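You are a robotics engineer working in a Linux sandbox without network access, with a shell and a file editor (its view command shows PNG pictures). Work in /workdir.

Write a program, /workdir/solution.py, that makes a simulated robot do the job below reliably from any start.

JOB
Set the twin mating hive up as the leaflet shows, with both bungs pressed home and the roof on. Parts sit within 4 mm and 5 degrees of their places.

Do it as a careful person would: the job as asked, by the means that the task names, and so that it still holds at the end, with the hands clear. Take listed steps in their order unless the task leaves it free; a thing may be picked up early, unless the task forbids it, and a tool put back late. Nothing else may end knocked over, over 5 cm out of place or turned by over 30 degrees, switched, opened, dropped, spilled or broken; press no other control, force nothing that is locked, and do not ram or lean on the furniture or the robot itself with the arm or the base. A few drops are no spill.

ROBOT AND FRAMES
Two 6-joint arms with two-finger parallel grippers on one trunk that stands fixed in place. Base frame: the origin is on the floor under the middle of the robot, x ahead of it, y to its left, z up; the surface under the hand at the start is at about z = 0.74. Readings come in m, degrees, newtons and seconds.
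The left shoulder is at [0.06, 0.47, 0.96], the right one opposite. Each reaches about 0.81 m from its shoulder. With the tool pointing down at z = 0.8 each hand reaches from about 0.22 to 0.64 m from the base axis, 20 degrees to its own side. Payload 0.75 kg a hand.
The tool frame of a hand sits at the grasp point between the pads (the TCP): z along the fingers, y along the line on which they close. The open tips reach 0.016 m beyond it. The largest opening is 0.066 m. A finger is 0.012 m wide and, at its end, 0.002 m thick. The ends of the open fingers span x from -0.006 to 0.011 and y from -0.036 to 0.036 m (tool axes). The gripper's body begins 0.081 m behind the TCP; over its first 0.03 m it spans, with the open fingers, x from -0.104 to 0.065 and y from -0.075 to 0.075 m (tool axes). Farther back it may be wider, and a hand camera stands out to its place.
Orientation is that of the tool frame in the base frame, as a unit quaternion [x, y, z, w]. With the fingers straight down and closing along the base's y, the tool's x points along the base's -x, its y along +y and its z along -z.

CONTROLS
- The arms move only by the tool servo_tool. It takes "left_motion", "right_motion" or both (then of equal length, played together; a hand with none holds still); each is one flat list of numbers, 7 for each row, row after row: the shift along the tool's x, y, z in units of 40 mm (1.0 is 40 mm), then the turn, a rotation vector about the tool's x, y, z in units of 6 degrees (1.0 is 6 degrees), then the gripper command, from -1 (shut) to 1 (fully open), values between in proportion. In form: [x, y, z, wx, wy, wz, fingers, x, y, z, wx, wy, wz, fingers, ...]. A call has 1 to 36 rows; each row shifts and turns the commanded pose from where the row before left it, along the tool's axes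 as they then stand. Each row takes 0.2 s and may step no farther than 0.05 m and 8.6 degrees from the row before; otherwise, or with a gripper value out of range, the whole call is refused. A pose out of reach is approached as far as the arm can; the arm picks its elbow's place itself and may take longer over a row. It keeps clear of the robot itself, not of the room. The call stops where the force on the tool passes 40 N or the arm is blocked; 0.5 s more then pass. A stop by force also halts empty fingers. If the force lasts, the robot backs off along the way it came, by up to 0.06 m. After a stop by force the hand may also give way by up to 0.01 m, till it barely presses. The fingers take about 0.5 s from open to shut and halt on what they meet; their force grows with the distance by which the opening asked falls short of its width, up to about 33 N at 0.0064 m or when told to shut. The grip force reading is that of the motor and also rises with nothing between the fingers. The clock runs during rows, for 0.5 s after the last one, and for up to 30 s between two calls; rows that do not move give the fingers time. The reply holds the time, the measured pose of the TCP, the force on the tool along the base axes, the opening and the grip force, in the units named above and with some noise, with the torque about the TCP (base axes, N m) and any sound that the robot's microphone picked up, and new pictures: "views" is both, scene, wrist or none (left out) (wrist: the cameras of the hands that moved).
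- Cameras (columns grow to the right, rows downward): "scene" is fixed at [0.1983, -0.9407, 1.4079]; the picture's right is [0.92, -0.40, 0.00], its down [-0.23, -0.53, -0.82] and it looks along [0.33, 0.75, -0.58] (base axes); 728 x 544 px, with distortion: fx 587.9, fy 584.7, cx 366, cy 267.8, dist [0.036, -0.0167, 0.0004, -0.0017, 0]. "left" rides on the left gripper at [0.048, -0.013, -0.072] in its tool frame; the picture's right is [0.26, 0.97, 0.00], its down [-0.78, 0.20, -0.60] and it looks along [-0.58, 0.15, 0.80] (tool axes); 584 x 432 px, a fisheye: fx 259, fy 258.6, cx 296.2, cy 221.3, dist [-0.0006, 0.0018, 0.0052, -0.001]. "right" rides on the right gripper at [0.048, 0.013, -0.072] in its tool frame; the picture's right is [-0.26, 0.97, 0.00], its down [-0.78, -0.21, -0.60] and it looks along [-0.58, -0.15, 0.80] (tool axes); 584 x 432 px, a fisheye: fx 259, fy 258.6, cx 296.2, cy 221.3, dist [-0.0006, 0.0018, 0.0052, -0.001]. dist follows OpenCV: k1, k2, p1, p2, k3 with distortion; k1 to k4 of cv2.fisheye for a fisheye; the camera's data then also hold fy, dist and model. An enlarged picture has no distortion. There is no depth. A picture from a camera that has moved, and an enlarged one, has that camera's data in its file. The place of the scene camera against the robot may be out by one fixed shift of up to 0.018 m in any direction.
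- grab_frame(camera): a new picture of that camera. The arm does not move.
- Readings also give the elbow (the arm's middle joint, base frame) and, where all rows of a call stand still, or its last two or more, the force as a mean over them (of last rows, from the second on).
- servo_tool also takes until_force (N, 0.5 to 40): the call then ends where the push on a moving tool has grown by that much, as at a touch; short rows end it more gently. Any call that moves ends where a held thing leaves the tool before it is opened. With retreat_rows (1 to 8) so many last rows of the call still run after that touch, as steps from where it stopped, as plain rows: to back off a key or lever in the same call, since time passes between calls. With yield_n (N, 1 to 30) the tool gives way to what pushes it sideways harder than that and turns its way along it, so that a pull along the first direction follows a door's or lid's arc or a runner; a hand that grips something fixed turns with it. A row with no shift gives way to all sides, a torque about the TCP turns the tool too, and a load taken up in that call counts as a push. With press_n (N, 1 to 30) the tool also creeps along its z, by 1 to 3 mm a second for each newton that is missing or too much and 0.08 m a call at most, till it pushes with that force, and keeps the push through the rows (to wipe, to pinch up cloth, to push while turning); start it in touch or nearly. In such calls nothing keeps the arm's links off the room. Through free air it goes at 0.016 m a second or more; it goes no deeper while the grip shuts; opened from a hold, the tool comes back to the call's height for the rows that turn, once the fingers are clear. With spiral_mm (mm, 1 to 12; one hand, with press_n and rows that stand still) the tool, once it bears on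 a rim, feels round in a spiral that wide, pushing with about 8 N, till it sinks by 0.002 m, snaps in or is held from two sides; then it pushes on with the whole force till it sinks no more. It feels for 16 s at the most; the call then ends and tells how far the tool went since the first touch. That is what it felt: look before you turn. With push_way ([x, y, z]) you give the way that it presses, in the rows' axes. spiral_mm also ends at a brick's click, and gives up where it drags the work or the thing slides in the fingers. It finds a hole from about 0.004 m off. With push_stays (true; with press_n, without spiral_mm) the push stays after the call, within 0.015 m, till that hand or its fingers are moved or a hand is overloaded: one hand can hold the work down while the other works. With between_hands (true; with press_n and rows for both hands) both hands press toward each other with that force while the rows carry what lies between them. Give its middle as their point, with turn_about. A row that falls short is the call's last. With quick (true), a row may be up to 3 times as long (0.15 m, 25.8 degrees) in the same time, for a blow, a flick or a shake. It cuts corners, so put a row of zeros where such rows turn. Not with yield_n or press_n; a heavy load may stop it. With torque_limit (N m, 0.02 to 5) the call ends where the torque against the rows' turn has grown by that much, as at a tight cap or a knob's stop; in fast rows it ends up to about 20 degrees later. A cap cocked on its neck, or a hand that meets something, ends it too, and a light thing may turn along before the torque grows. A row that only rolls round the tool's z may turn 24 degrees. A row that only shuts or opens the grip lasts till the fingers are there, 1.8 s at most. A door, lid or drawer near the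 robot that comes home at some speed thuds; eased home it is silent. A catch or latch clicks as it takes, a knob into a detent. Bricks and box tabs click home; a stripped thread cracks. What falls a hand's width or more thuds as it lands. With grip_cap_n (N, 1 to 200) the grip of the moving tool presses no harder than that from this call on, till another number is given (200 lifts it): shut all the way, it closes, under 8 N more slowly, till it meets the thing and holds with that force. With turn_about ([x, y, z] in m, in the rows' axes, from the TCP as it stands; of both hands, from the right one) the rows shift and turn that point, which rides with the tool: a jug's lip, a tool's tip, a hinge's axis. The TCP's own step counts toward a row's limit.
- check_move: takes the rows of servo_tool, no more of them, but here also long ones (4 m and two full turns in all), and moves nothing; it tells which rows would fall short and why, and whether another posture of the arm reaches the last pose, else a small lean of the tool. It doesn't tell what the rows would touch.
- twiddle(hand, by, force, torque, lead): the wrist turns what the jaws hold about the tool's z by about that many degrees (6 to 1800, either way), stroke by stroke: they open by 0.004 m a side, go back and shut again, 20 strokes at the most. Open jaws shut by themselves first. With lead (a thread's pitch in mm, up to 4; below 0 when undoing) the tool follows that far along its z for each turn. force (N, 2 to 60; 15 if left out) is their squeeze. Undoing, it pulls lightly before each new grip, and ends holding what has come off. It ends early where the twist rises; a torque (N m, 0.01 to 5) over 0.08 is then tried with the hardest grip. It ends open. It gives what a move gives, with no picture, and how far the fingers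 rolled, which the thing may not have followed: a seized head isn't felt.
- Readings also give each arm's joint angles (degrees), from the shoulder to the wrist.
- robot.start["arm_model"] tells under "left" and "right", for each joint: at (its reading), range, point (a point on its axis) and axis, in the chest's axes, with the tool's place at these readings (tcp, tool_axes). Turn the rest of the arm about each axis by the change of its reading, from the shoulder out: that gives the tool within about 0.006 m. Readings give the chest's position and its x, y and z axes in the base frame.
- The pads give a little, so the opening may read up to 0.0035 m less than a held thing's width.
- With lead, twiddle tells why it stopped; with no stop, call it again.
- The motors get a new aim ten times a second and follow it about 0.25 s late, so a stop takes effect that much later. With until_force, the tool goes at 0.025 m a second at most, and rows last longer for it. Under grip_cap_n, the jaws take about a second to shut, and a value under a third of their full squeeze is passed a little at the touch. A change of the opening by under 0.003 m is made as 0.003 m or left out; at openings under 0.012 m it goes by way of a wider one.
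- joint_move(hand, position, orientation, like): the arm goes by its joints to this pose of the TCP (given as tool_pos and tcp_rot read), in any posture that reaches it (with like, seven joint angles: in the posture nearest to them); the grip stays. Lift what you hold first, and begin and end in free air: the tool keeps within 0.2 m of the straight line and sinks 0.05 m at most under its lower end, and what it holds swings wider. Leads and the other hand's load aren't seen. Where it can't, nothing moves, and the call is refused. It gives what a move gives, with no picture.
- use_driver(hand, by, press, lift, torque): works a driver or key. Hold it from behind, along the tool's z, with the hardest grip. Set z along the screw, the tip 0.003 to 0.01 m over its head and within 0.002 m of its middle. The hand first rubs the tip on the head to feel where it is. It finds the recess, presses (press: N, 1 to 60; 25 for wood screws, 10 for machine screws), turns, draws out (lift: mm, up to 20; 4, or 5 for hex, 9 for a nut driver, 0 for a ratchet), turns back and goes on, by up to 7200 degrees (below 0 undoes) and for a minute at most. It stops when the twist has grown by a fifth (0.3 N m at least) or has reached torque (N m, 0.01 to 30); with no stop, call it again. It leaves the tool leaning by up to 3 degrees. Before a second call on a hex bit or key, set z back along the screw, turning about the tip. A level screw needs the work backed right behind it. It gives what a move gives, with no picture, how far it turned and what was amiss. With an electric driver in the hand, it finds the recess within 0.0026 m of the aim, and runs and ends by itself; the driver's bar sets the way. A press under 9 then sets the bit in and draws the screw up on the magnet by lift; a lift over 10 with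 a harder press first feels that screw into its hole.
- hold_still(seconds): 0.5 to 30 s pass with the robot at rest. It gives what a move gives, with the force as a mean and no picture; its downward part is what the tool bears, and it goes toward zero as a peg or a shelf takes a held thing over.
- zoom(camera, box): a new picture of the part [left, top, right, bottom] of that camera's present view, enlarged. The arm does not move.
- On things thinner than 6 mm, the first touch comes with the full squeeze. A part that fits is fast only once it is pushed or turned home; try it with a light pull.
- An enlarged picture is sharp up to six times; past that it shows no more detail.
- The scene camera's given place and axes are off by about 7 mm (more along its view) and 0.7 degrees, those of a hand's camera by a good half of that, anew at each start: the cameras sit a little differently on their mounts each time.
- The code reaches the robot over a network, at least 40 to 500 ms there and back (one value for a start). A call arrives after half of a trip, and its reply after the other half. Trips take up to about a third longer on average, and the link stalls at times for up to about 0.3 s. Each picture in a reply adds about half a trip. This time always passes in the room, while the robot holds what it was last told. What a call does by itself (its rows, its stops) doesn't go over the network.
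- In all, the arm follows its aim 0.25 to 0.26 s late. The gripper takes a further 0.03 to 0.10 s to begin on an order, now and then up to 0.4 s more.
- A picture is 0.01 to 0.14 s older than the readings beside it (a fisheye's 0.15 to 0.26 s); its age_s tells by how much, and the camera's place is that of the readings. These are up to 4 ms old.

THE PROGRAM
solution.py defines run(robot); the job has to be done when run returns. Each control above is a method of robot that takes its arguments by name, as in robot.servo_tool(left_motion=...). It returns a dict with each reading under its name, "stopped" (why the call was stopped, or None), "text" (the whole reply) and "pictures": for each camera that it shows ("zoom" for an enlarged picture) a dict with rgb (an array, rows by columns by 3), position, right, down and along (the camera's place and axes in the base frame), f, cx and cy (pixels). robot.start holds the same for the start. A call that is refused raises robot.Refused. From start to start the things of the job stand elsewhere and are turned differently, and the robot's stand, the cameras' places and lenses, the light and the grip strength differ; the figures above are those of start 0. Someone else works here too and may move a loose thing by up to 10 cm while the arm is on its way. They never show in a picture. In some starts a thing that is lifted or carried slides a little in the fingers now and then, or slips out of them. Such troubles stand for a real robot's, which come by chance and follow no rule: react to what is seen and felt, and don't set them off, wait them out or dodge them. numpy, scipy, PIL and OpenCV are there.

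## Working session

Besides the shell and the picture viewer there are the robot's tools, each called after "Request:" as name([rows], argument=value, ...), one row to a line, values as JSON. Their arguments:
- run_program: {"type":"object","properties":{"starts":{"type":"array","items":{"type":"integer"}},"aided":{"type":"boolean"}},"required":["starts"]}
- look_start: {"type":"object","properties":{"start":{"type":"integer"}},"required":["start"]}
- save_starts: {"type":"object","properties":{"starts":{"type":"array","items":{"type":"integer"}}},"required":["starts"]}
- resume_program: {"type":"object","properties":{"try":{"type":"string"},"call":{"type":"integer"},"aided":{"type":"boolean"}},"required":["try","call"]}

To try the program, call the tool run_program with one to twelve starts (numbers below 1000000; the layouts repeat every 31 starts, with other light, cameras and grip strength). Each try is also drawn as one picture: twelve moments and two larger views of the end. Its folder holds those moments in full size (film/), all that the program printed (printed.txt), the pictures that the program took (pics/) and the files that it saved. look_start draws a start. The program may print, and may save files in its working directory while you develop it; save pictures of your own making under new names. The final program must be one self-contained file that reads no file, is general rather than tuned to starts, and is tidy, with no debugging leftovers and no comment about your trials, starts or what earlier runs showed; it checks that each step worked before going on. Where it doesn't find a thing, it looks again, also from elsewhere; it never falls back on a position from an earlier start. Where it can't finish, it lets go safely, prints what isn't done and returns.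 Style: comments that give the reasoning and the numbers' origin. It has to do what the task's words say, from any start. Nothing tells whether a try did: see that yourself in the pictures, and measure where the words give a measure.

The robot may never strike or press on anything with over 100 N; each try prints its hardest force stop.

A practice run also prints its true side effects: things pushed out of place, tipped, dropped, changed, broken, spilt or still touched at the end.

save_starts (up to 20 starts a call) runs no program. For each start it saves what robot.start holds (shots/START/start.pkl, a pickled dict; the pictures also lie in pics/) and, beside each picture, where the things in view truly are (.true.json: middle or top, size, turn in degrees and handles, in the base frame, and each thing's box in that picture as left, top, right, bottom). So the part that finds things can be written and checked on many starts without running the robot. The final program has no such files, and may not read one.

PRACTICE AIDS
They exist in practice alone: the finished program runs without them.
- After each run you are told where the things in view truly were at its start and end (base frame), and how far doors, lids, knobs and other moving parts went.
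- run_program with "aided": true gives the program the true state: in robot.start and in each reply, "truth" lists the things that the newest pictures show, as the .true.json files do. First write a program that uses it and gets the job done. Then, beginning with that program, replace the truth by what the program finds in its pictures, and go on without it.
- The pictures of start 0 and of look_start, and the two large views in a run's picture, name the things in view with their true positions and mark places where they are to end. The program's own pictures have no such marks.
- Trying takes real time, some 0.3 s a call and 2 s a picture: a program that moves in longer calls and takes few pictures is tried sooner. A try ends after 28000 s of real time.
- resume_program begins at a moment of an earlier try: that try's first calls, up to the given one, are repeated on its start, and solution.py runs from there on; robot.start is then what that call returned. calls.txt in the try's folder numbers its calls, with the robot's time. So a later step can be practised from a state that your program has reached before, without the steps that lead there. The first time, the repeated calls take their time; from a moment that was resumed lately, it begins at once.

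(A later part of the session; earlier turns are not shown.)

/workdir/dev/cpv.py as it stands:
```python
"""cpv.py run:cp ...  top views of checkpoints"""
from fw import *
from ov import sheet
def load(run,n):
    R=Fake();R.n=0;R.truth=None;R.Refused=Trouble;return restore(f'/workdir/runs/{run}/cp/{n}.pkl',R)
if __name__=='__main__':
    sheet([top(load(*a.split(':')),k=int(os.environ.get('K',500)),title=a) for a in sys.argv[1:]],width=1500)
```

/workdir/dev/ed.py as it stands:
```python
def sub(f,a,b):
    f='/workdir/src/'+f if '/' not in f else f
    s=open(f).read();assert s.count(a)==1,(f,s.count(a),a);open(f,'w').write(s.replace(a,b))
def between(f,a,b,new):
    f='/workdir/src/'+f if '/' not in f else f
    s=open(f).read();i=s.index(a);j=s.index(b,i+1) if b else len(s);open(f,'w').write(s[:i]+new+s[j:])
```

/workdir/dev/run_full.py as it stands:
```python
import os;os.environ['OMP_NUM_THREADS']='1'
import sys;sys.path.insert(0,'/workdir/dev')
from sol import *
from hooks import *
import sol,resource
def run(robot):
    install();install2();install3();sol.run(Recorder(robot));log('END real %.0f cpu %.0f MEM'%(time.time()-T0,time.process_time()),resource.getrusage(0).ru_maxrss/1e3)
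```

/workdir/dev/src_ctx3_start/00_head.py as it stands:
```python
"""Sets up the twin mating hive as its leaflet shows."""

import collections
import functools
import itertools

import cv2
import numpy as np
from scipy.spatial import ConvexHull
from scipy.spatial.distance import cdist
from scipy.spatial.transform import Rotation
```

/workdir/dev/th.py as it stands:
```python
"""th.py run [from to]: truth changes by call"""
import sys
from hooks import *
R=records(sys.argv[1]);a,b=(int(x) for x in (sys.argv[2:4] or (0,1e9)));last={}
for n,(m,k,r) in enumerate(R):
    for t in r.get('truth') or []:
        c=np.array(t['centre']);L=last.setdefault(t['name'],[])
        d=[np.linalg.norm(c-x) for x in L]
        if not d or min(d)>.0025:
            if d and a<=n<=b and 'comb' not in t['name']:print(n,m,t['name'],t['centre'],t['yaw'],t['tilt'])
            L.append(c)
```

```bash
cd /workdir && for s in 8 12; do dev/hl 022_start$s; echo; done; grep -h "robot's body" runs/022_start*/log.txt | grep STOP | cut -c1-260 | head -5
```

```text
022_start8 #33R:hive haul #53L:divider [#61 L arm row 5 (L): held thing L tool; commanded ] seek #69L:divider set OK. #99L:feeder2 set ~ OK. #132L:feeder1 pass #145R:feeder1 set OK. #183L:frame1 set OK. #213L:frame2 set OK. #244L:frame3 set OK. #274L:frame4 set OK. #307R:slide1 pass #320L:slide1 set [#338 L arm row 4 (L): force on tool passed its lim] set OK. drawout touch ~ drawout touch ~ seek #397R:slide2 pass #410L:slide2 set OK. #444L:cover1 set OK. #473R:cover2 set OK. #502R:bung2 set touch <snap> OK. #539R:bung1 set ~ touch touch [#584 R arm row 14 (R): force on tool passed its li] #591L:bung1 [#596 bung 1 is not where it was] seek #638L:bung1 [#641 bung 1 is not where it was] seek [#675 bung 1 is nowhere to be seen] seek [#713 bung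 1 is nowhere to be seen] seek #729L:bung1 [#737 L hand missed bung 1] #742L:bung1 [#746 bung 1 is not where it was] seek drawout touch ~ seek [#824 bung 1 is nowhere to be seen] seek [#860 bung 1 is nowhere to be seen] END real 3237 cpu 307 MEM 417.352

022_start12 #33L:divider set OK. #66L:feeder1 set ~ OK. #97L:feeder2 pass #109R:feeder2 set ~ ~ ~ ~ ~ ~ OK. #169L:frame4 set ~ OK. #202L:frame3 pass #215R:frame3 set [#245 frame 3 does not sit R] #250R:frame3 set OK. #281L:frame2 set OK. #312L:frame1 pass #328R:frame1 set [#354 hive is not where it was] seek set ~ [#384 frame 1 does not sit R] #389R:frame1 set [#414 hive is not where it was] seek set ~ [#437 hive is not where it was] seek set ~ OK. #470R:slide1 [#476 R arm stopped: row 3 (row 3: arm would meet robot's body; short by 0.0] #481R:slide1 set ~ OK. #508R:slide2 pass #520L:slide2 set OK. #552R:cover1 set OK. #581R:cover2 set OK. #608R:bung2 set touch <snap> OK. #645R:bung1 set touch <snap> OK. #688R:roof set ~ ~ ~ ~ [#756 R arm row 1 (R): held thing L tool; commanded] seek seek #767R:roof [#775 R hand missed roof] #780R:roof [#783 roof is not where it was] seek #791R:roof [#796 roof is not where it was] seek #804R:roof [#812 R hand missed roof] #817R:roof [#821 roof is not where it was] seek #829R:roof [#837 R hand missed roof] #842R:roof [#850 R hand missed roof] END real 2920 cpu 164 MEM 360.092
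```

View /workdir/runs/022_start2/film.png

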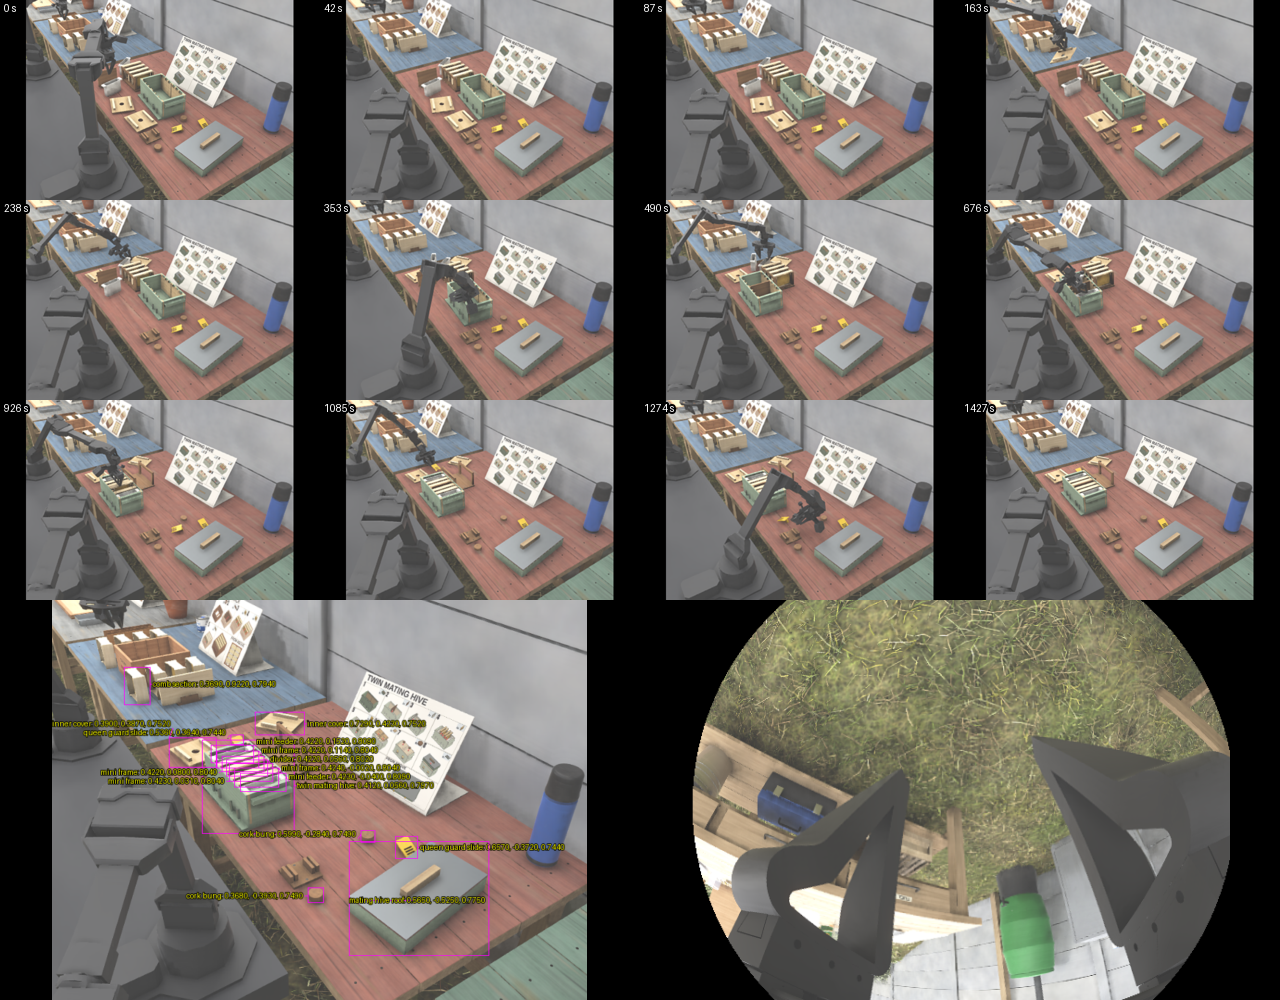

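```bash
cd /workdir; ls; wc -l src/*; ls dev; ls runs | tail -20
```

```text
build.py
dev
dump.py
mont.py
pics
runs
shots
solution.py
src
start0
v
    14 src/00_head.py
    95 src/10_geometry.py
   203 src/20_shapes.py
   125 src/30_arms.py
   132 src/35_grips.py
    93 src/40_belief.py
   231 src/50_vision.py
   160 src/60_world.py
   163 src/62_search.py
   150 src/64_looking.py
   232 src/70_motion.py
    78 src/75_seeking.py
   368 src/80_handling.py
   200 src/85_fitting.py
   165 src/88_siting.py
   110 src/90_job.py
  2519 total
__pycache__
cpv.py
cz.py
dims.py
ed.py
f1.py
f2.py
f3.py
fing.py
fw.py
hl
hooks.py
j1.py
j2.py
j3.py
j4.py
k1.pkl
k1.py
k2.py
k3.py
kin0.py
lg
m1.pkl
m1.py
m2.py
ov.py
planes.py
ps.py
rect.py
replay.py
rp.py
run_full.py
run_parts.py
sol.py
src_ctx3_start
t1.pkl
t1.py
t10.py
t11.py
t12.py
t13.py
t14.py
t15.py
t16.py
t17.py
t18.py
t19.py
t2.py
t20.py
t21.py
t3.pkl
t3.py
t4.py
t5.py
t6.py
t7.py
t8.py
t8b.txt
t9.py
th.py
util.py
views.pkl
vt.py
014_start10
015_start10
016_start10
016_start8
017_start13
017_start8
018_start12
018_start13
019_start13
020_start13
021_start0
021_start1
021_start7
021_start8
022_start11
022_start12
022_start13
022_start16
022_start2
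022_start8
```

```bash
cd /workdir; cat src/00_head.py src/10_geometry.py src/20_shapes.py src/30_arms.py
```

```text
"""Sets up the twin mating hive as its leaflet shows."""

import collections
import contextlib
import functools
import itertools

import cv2
import numpy as np
from scipy.sparse import csr_matrix
from scipy.sparse.csgraph import dijkstra
from scipy.spatial import ConvexHull
from scipy.spatial.distance import cdist
from scipy.spatial.transform import Rotation


# ---------------------------------------------------------------------------------------------
# Rigid motions.  A pose is a 4 x 4 matrix; a small motion is (shift, rotation vector).
# ---------------------------------------------------------------------------------------------

MM = 0.001
DEG = np.pi / 180
UP = np.array([0.0, 0.0, 1.0])


def unit(v):
    v = np.asarray(v, float)
    return v / np.maximum(np.linalg.norm(v, axis=-1, keepdims=True), 1e-12)


def pose(R=None, p=None):
    """A pose, or a stack of poses, from rotations and places."""
    R = np.eye(3) if R is None else np.asarray(R, float)
    p = np.zeros(3) if p is None else np.asarray(p, float)
    M = np.zeros(np.broadcast_shapes(R.shape[:-2], p.shape[:-1]) + (4, 4))
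    M[..., :3, :3], M[..., :3, 3], M[..., 3, 3] = R, p, 1
    return M


def turn(axis, angle):
    """Rotation(s) about the x (0), y (1) or z (2) axis."""
    c, s = np.cos(angle), np.sin(angle)
    R = np.zeros(np.shape(angle) + (3, 3))
    i, j = (axis + 1) % 3, (axis + 2) % 3
    R[..., axis, axis], R[..., i, i], R[..., j, j], R[..., i, j], R[..., j, i] = 1, c, c, -s, s
    return R


def shift(x=0.0, y=0.0, z=0.0):
    return pose(p=(x, y, z))


def standing(x, y, z, yaw):
    """The pose of an upright thing."""
    return pose(turn(2, yaw), np.stack(np.broadcast_arrays(x, y, z), -1))


HALF_TURN = standing(0, 0, 0, np.pi)


def yaw_of(M):
    return np.arctan2(M[..., 1, 0], M[..., 0, 0])


def wrap(angle):
    return (angle + np.pi) % (2 * np.pi) - np.pi


def inverse(M):
    R = np.swapaxes(M[..., :3, :3], -1, -2)
    return pose(R, -(R @ M[..., :3, 3:])[..., 0])


def apply(M, points):
    return points @ np.swapaxes(M[..., :3, :3], -1, -2) + M[..., None, :3, 3].reshape(
        M.shape[:-2] + (1,) * (np.ndim(points) > 1) + (3,))


def motion(d):
    """The pose that a shift and a rotation vector describe."""
    d = np.asarray(d, float)
    return pose(Rotation.from_rotvec(d[..., 3:]).as_matrix(), d[..., :3])


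def difference(A, B):
    """The motion, in A's own axes, that takes A to B."""
    D = inverse(A) @ B
    return np.concatenate([D[..., :3, 3], Rotation.from_matrix(D[..., :3, :3]).as_rotvec()], -1)


def gap(A, B):
    """Distance and angle between two poses."""
    d = difference(A, B)
    return np.linalg.norm(d[..., :3], axis=-1), np.linalg.norm(d[..., 3:], axis=-1)


def blend(A, B, fractions):
    """Poses on the straight way from A to B."""
    return A @ motion(np.outer(fractions, difference(A, B)))


def skew(v):
    return np.cross(np.eye(3), v)


def adjoint(M):
    """Turns a small motion in M's own axes into the same motion in the base frame."""
    R = M[:3, :3]
    return np.block([[R, skew(M[:3, 3]) @ R], [np.zeros((3, 3)), R]])


# ---------------------------------------------------------------------------------------------
# The things' shapes, as unions of convex pieces.  All sizes are in mm; they were measured by
# fitting the pieces' edges to enlarged pictures taken from several sides.
# ---------------------------------------------------------------------------------------------

TABLE_Z = 0.74
# The bench's edges shift against the robot by some centimetres; it surely covers this much.
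SURE_BENCH = np.array([[0.26, -0.6], [0.92, 0.52]])
BENCH, GREEN, WOOD, BROWN, CORK, WAX, WHITE, YELLOW, SLATE, METAL, DARK, OTHER, BLUE = range(13)


def block(x0, x1, y0, y1, z0, z1, paint, bevel=(0, 0)):
    """A box; bevel takes so much off its top at x0 and at x1, and twice as much off its sides."""
    side = [(x0, z0), (x1, z0), (x0, z1 - 2 * bevel[0]), (x0 + bevel[0], z1),
            (x1, z1 - 2 * bevel[1]), (x1 - bevel[1], z1)]
    return prism(side, y0, y1, paint)


def prism(outline, y0, y1, paint):
    """A convex outline in x and z, drawn out along y."""
    return [(np.array([(x, y, z) for x, z in outline for y in (y0, y1)], float), paint)]


def drum(rings, paint, sides=24):
    """A round piece from its (radius, height) rings."""
    angles = np.arange(sides) * 2 * np.pi / sides
    return [(np.array([(r * np.cos(a), r * np.sin(a), z) for r, z in rings for a in angles]), paint)]


def mirrored(pieces, axes):
    """The pieces together with their mirror images along the named axes."""
    for axis in axes:
        flip = np.where(np.arange(3) == "xyz".index(axis), -1, 1)
        pieces = pieces + [(corners * flip, paint) for corners, paint in pieces]
    return pieces


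def shifted(pieces, x=0, y=0, z=0):
    return [(corners + [x, y, z], paint) for corners, paint in pieces]


class Shape:
    """Convex pieces, prepared for ray casting, for edge matching and for distance queries."""

    def __init__(self, pieces, solid=None, edges=None):
        planes, owner, paints, spans = [], [], [], []
        for index, (corners, paint) in enumerate(pieces):
            hull = ConvexHull(corners)
            faces = hull.equations[np.unique(hull.equations.round(4) + 0.0, axis=0, return_index=True)[1]]
            corners = corners[hull.vertices]
            on = abs(corners @ faces[:, :3].T + faces[:, 3]) < 1e-3
            # Two corners that share two faces span an edge.
            spans += [sorted((tuple(corners[i]), tuple(corners[j])))
                      for i, j in zip(*np.nonzero(np.triu(on.astype(int) @ on.T >= 2, 1)))]
            planes.append(faces)
            owner += [index] * len(faces)
            paints += [paint] * len(faces)
        planes = np.vstack(planes)
        self.normals, self.offsets = planes[:, :3], -planes[:, 3] * MM
        self.owner, self.paints = np.array(owner), np.array(paints)
        self.starts = np.flatnonzero(np.diff(self.owner, prepend=-1))

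        # Every edge gets a point each millimetre; those buried between pieces can never be seen.
        points, tangents = [np.zeros((0, 3))], [np.zeros((0, 3))]
        for a, b in np.array(spans if edges is None else edges):
            count = max(1, round(np.linalg.norm(b - a)))
            points.append(a + np.outer((np.arange(count) + 0.5) / count, b - a))
            tangents.append(np.tile(unit(b - a), (count, 1)))
        points, tangents = np.vstack(points), np.vstack(tangents)
        across = unit(np.cross(tangents, [0.48, 0.6, 0.64]))
        ring = [np.cos(a) * across + np.sin(a) * np.cross(tangents, across) for a in np.arange(8) * np.pi / 4]
        exposed = ~np.all([self.contains((points + 0.2 * d) * MM) for d in ring], axis=0)
        keep = np.sort(np.unique(points[exposed].round(1), axis=0, return_index=True)[1])
        self.points, self.tangents = points[exposed][keep] * MM, tangents[exposed][keep]
        # Golden-ratio ranks: the points below any rank lie evenly along every edge.
        self.ranks = np.arange(len(keep)) * 0.6180339887 % 1

        # Probes, some 20 mm apart along the edges, stand for the thing where it may bump into others.
        probes = [np.linspace(a, b, 2 + int(np.linalg.norm(b - a) / 20)) for a, b in np.array(spans)]
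        self.probes = np.unique(np.vstack(probes).round(1), axis=0) * MM

        # Samples lie inside the pieces, the more in one the larger it is.
        rng, sizes = np.random.default_rng(0), np.array([ConvexHull(corners).area for corners, _ in pieces])
        self.samples = np.array([rng.dirichlet(np.full(len(pieces[i][0]), 2 / len(pieces[i][0]))) @ pieces[i][0] * MM
                                 for i in rng.choice(len(pieces), 80, p=sizes / sizes.sum())])

        self.pieces = pieces
        every = np.vstack([corners for corners, _ in pieces]) * MM
        hull = ConvexHull(every)
        self.hull = every[hull.vertices]
        # The ways in which it may lie: one for each facet of its hull, likelier the larger the facet.
        a, b, c = np.swapaxes(every[hull.simplices], 0, 1)
        self.rest_odds = np.linalg.norm(np.cross(b - a, c - a), axis=1) / (2 * hull.area)
        level = unit(b - a)
        self.rests = np.stack([level, np.cross(level, hull.equations[:, :3]), -hull.equations[:, :3]], 1)
        self.low, self.high = every.min(0), every.max(0)
        self.centre, self.radius = (self.low + self.high) / 2, np.linalg.norm(self.high - self.low) / 2
        self.corners = np.array(list(itertools.product(*zip(self.low, self.high))))
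        solid = [corners * MM for corners, _ in solid or pieces]
        self.box_middles = np.array([(c.max(0) + c.min(0)) / 2 for c in solid], np.float32)
        self.box_halves = np.array([(c.max(0) - c.min(0)) / 2 for c in solid], np.float32)

    def contains(self, points):
        outside = points @ self.normals.T - self.offsets
        return (np.maximum.reduceat(outside, self.starts, axis=1) < 0).any(1)

    def cast(self, origin, rays):
        """Inverse distance (0 for a miss) and face of the first hit of rays from one origin.

        The inverse distance to a plane is linear in the ray, so one product gives them all: a
        ray is inside a piece behind its last front plane and before its first back plane.
        """
        room = self.offsets - self.normals @ origin
        room[abs(room) < 1e-9] = 1e-9
        front = room < 0
        seen = np.add.reduceat(front, self.starts)[self.owner] > 0
        slopes = (self.normals / room[:, None]).astype(np.float32)
        rays = rays.astype(np.float32).T
        faces, backs = np.flatnonzero(front), np.flatnonzero(~front & seen)
        if not len(faces):
            return np.zeros(rays.shape[1]), np.zeros(rays.shape[1], int)
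        first = np.flatnonzero(np.diff(self.owner[faces], prepend=-1))
        back_first = np.flatnonzero(np.diff(self.owner[backs], prepend=-1))
        entries, exits = slopes[faces] @ rays, slopes[backs] @ rays
        best, face = np.zeros(rays.shape[1], np.float32), np.zeros(rays.shape[1], int)
        for a, b, c, d in zip(first, [*first[1:], len(faces)], back_first, [*back_first[1:], len(backs)]):
            enter = entries[a:b].min(0)
            hit = np.flatnonzero((enter > best) & (enter > exits[c:d].max(0)))
            best[hit], face[hit] = enter[hit], faces[a + entries[a:b, hit].argmin(0)]
        return best, face

    def distance(self, points):
        """Distance of points from the thing's solid boxes; negative inside."""
        best = np.full(len(points), np.inf, np.float32)
        points = np.ascontiguousarray(points.T, np.float32)
        for middle, half in zip(self.box_middles, self.box_halves):
            beyond = abs(points - middle[:, None]) - half[:, None]
            outside = np.sqrt((np.maximum(beyond, 0) ** 2).sum(0))
            np.minimum(best, outside + np.minimum(beyond.max(0), 0), out=best)
        return best


# The hive's frame: x along its length, the front with the entrances towards -y, z = 0 below.
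FRAME_SLOTS, FEEDER_SLOTS = (-59, -24, 24, 59), (-95.5, 95.5)
ENTRANCES, COVER_PLACES = (-60, 60), (-62.5, 62.5)
FLOOR, LEDGE, RIM = 10, 102, 115
# Things that come on a stand are looked for together with it.
GROUPS = {"full rack": [("rack", (0, 0, 0))] + [("frame", (0, y, 14)) for y in (-72, -24, 24, 72)],
          "standing divider": [("divider stand", (0, 0, 0)), ("divider", (0, 0, 8))]}


def make_shapes():
    runner = block(21, 26, -76, -72, FLOOR, 42, METAL) + block(16, 26, -78.5, -76, FLOOR, 42, METAL)
    liner = (block(3.5, 134, 60, 67, FLOOR, LEDGE, WOOD) + block(111.5, 134, 60, 67, LEDGE, RIM, WOOD, (2, 0))
             + sum((block(a, b, 60, 67, LEDGE, RIM, WOOD, (2, 2))
                    for a, b in ((3.5, 12), (36, 47), (71, 79.5))), []))
    floor = block(-134, 134, -92, 72, 0, FLOOR, GREEN)
    ends = mirrored(block(122, 134, -60, 60, FLOOR, RIM, GREEN) + block(134, 149, -60, 60, 86, 100, GREEN), "x")
    hive = Shape(
        floor + ends + mirrored(liner, "xy") + mirrored(shifted(mirrored(runner, "x"), ENTRANCES[1]), "x")
        + mirrored(block(-134, 134, 67, 72, FLOOR, RIM, GREEN) + block(-3.5, 3.5, 64, 67, FLOOR, RIM, WOOD), "y"),
        floor + ends + mirrored(block(-134, 134, 60, 72, FLOOR, RIM, GREEN), "y")
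        + mirrored(shifted(mirrored(block(16, 26, -78.5, -72, FLOOR, 42, METAL), "x"), ENTRANCES[1]), "x"))

    top_bar = block(-66, 66, -11, 11, 83, 90, WOOD)
    frame = Shape(top_bar + block(-46, 46, -7, 7, 0, 6, WOOD) + block(-46, 46, -0.8, 0.8, 6, 83, WAX)
                  + mirrored(block(46, 52, -9, 9, 0, 83, WOOD), "x"))

    lugs = mirrored(block(52, 66, -15, 15, 73, 80, WHITE), "x")
    feeder = Shape(lugs + block(-52, 52, -16, 16, 0, 2.5, WHITE) + mirrored(block(-52, 52, 13.5, 16, 2.5, 80, WHITE), "y")
                   + mirrored(block(49.5, 52, -13.5, 13.5, 2.5, 80, WHITE), "x"),
                   lugs + block(-52, 52, -16, 16, 0, 80, WHITE))

    # The slide's back lies in y = 0; its tab stands out towards -y.
    tab = block(-6, 6, -23.3, -3, 37, 55, YELLOW)
    slide = Shape(tab + block(-20, 20, -3, 0, 26, 55, YELLOW)
                  + mirrored(prism([(13, 0), (18, 0), (20, 2), (20, 26), (13, 26)], -3, 0, YELLOW), "x")
                  + sum((block(-13, 13, -3, 0, z, z + 3.1, YELLOW) for z in (4.3, 11.55, 18.8)), []),
                  tab + block(-20, 20, -3, 0, 0, 55, YELLOW))

    board = block(-61.2, 61.2, -70.5, 70.5, 4.5, 10, WOOD) + mirrored(
        block(40, 52, -50, 50, 10, 23.5, WOOD) + block(48.5, 56.5, -58, 58, 0, 4.5, WOOD), "x")
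    shapes = {
        "hive": hive, "frame": frame, "feeder": feeder, "slide": slide,
        "divider": Shape(block(-63.5, 63.5, -3, 3, 0, 104, BROWN)),
        "cover": Shape(board + drum([(12.5, 9.9), (12.5, 10.05)], BROWN), board),
        "bung": Shape(drum([(11.5, 0), (12, 6)], CORK) + drum([(17.5, 6), (17.5, 19)], CORK)),
        "roof": Shape(block(-145, 145, -83, 83, 0, 46, GREEN) + block(-145, 145, -83, 83, 46, 47, SLATE)
                      + block(-60, 60, -10, 10, 47, 69, WOOD)),
        "rack": Shape(block(-69, 69, -98, 98, 0, 8, BROWN) + mirrored(block(56, 68, 74, 90, 8, 84, BROWN), "xy")
                      + mirrored(block(56, 68, -90, 90, 84, 97, BROWN), "x")),
        "divider stand": Shape(block(-50, 50, -12, 12, 0, 8, BROWN) + mirrored(block(-35, 35, 3.5, 11.5, 8, 28.5, BROWN), "y")),
        "slide stand": Shape(block(-41, 41, -39, 39, 0, 8, BROWN) + mirrored(
            block(19, 28, -22, 22, 8, 28.5, BROWN) + block(32.5, 41, -22, 22, 8, 28.5, BROWN), "x")),
        "leaflet": Shape(prism([(0, 2), (150, 266), (153, 264), (4, 2)], -203, 203, WHITE) + block(0, 195, -203, 203, 0, 2, WHITE),
                         sum((block(15 * i, 195, -203, 203, 0, 26.6 * (i + 1), WHITE) for i in range(10)), [])),
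        "flask": Shape(drum([(38, 0), (38, 190), (32, 204)], BLUE) + drum([(33, 204), (33, 258)], DARK)),
    }
    for whole, parts in GROUPS.items():
        shapes[whole] = Shape(sum((shifted(shapes[kind].pieces, *place) for kind, place in parts), []))
    return shapes


# ---------------------------------------------------------------------------------------------
# The arms.  Lengths and ranges are those of robot.start["arm_model"]; the six angles here are
# waist, shoulder, elbow, forearm roll, wrist bend and wrist roll, with the same signs on both
# sides.  The hand's sizes come from its description and from its outline in the pictures.
# ---------------------------------------------------------------------------------------------

HANDS = ("left", "right")
SIDE = {"left": -1, "right": 1}
OTHER_HAND = {"left": "right", "right": "left"}
UPPER_ARM, FOREARM, HAND_LENGTH = np.array([0.05955, 0, 0.3]), 0.3, 0.1997
JOINT_AXES = (2, 1, 1, 2, 1, 2)
# The elbow stays clear of the stretched arm and the wrist clear of the straight one: at both the
# robot cannot follow small steps.
LOWEST, HIGHEST = np.radians([-150, -95, 28, -165, 10, -168]), np.radians([150, 68.5, 165, 165, 120, 168])
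FULL_OPENING = 0.066
PINCH = np.array([4.6, 0, 12.0]) * MM       # the middle of the fingertips' pads, in the tool frame
FINGERTIP = np.array([4.6, 0, 15.5]) * MM


def shoulder(hand):
    return np.array([0.06, -0.47 * SIDE[hand], 0.96])


def links(angles, hand):
    """The frames behind each of the six joints and, last, the tool's."""
    angles = np.asarray(angles, float)
    steps = (shoulder(hand), np.zeros(3), UPPER_ARM, FOREARM * UP, np.zeros(3), np.zeros(3))
    frames, M = [], np.eye(4)
    for joint, step in enumerate(steps):
        M = M @ pose(turn(JOINT_AXES[joint], angles[..., joint]), step)
        frames.append(M)
    return frames + [M @ shift(z=HAND_LENGTH)]


def forward(angles, hand):
    return links(angles, hand)[-1]


def solve(tool, hand):
    """Joint angles for tool poses: elbow up, wrist bent downwards.  Too far a pose gives a straight arm."""
    wrist = tool[..., :3, 3] - tool[..., :3, 2] * HAND_LENGTH - shoulder(hand)
    upper, crook = np.linalg.norm(UPPER_ARM), np.arctan2(UPPER_ARM[0], UPPER_ARM[2])
    bend = np.arccos(np.clip(((wrist ** 2).sum(-1) - upper ** 2 - FOREARM ** 2) / (2 * upper * FOREARM), -1, 1))
    waist = np.arctan2(wrist[..., 1], wrist[..., 0])
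    lean = (np.arctan2(np.hypot(wrist[..., 0], wrist[..., 1]), wrist[..., 2])
            - np.arctan2(FOREARM * np.sin(bend), upper + FOREARM * np.cos(bend)) - crook)
    W = np.swapaxes(turn(2, waist) @ turn(1, lean + bend + crook), -1, -2) @ tool[..., :3, :3]
    return np.stack([waist, lean, bend + crook, np.arctan2(W[..., 1, 2], W[..., 0, 2]),
                     np.arccos(np.clip(W[..., 2, 2], -1, 1)), np.arctan2(W[..., 2, 1], -W[..., 2, 0])], -1)


def jacobian(angles, hand):
    """The tool's small motion, in its own axes, for a small turn of each joint."""
    frames = links(angles, hand)
    back = inverse(frames[-1])
    return np.stack([adjoint(back @ M)[:, 3 + axis] for M, axis in zip(frames, JOINT_AXES)], 1)


def make_robot_shapes():
    """A finger has y = 0 at its pad and grows outwards.  Only its three measured outlines are matched."""
    a, b, c, e = np.array([(9.69, 0.25, 15.52), (-0.37, -0.11, 14.68), (-19.62, 5.12, -40), (15.5, 14.61, -15)])
    blade = [(np.array([a, b, c, e, (9, 2, 14), (-0.4, 2, 14), (-19.6, 25, -40), (17, 6, -40), (17, 25, -40)]), DARK)]
    knuckle = block(-20, 19, 6, 36, -75, -24, DARK)
    steps = block(-3, 11, 0, 5, 7, 15.5, DARK) + block(-7, 13, 0, 9, -3, 7, DARK) + block(-14, 17, 0, 18, -24, -3, DARK)
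    shapes = {}
    for side in (-1, 1):
        flip = np.array([1, side, 1])
        outlines = [(p * flip, (p + (q - p) * share) * flip) for p, q, share in ((a, b, 1), (b, c, 0.7), (a, e, 0.8))]
        shapes[side] = Shape(*([(corners * flip, paint) for corners, paint in part + knuckle] for part in (blade, steps)),
                             edges=outlines)
    shapes["palm"] = Shape(block(-35, 35, -77, 77, -105, -75, DARK) + block(-106, -30, -25, 25, -140, -81, DARK)
                           + block(-38, 38, -38, 38, -235, -105, DARK), edges=[])
    shapes["camera"] = Shape(prism([(40, -70), (56, -66), (68, -82), (60, -100), (35, -100)], -28, 28, DARK), edges=[])
    shapes["forearm"] = Shape(block(-28, 28, -40, 40, -320, 10, DARK), edges=[])
    shapes["upper arm"] = Shape(block(-28, 28, -45, 45, 0, 325, DARK) + block(28, 80, -45, 45, 270, 325, DARK)
                                + block(-60, 60, -65, 65, -60, 50, DARK), edges=[])
    return shapes


def strain(angles):
    """How awkward postures are: 0 well inside the joints' ranges, some units near their ends, infinite beyond."""
    room = np.minimum(angles - LOWEST, HIGHEST - angles)
    cost = (np.maximum(1 - room / (18 * DEG), 0) ** 2).sum(-1) * 3
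    # The wrist keeps off the arm's own pedestal.
    reach = (UPPER_ARM[0] * np.cos(angles[..., 1]) + UPPER_ARM[2] * np.sin(angles[..., 1])
             + FOREARM * np.sin(angles[..., 1] + angles[..., 2]))
    return np.where((room > 0).all(-1) & (reach > 0.17), cost, np.inf)


FAR = 0.03      # clearance beyond this is not told apart


def clearances(frames, probes, obstacles):
    """For the bench and each obstacle, and for each of a stack of poses: how far the probes stay off.

    Each probe has x, y, z and a margin of its own.
    """
    points = apply(frames, probes[:, :3]).astype(np.float32)
    rooms = [(np.minimum(points[..., 2] - TABLE_Z, FAR) - probes[:, 3]).min(-1)]
    for shape, M in obstacles:
        local = (points - M[:3, 3].astype(np.float32)) @ M[:3, :3].astype(np.float32)
        near = ((local > shape.low - FAR) & (local < shape.high + FAR)).all(-1)
        room = np.full(near.shape, FAR, np.float32)
        room[near] = np.minimum(shape.distance(local[near]), FAR)
        rooms.append((room - probes[:, 3]).min(-1))
    return np.array(rooms)


def clearance(frames, probes, obstacles):
    return clearances(frames, probes, obstacles).min(0)


# Seen from above, a thing is told by how far it reaches in each of these directions.
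COMPASS = turn(2, np.arange(144) * np.pi / 72)[:, :, 0].astype(np.float32)


def footprint(points):
    return (points.astype(np.float32) @ COMPASS.T).max(-2)


def ground_gap(a, b):
    """The gap between two footprints; negative where they overlap."""
    return -(a + np.roll(b, len(COMPASS) // 2, -1)).min(-1)
```

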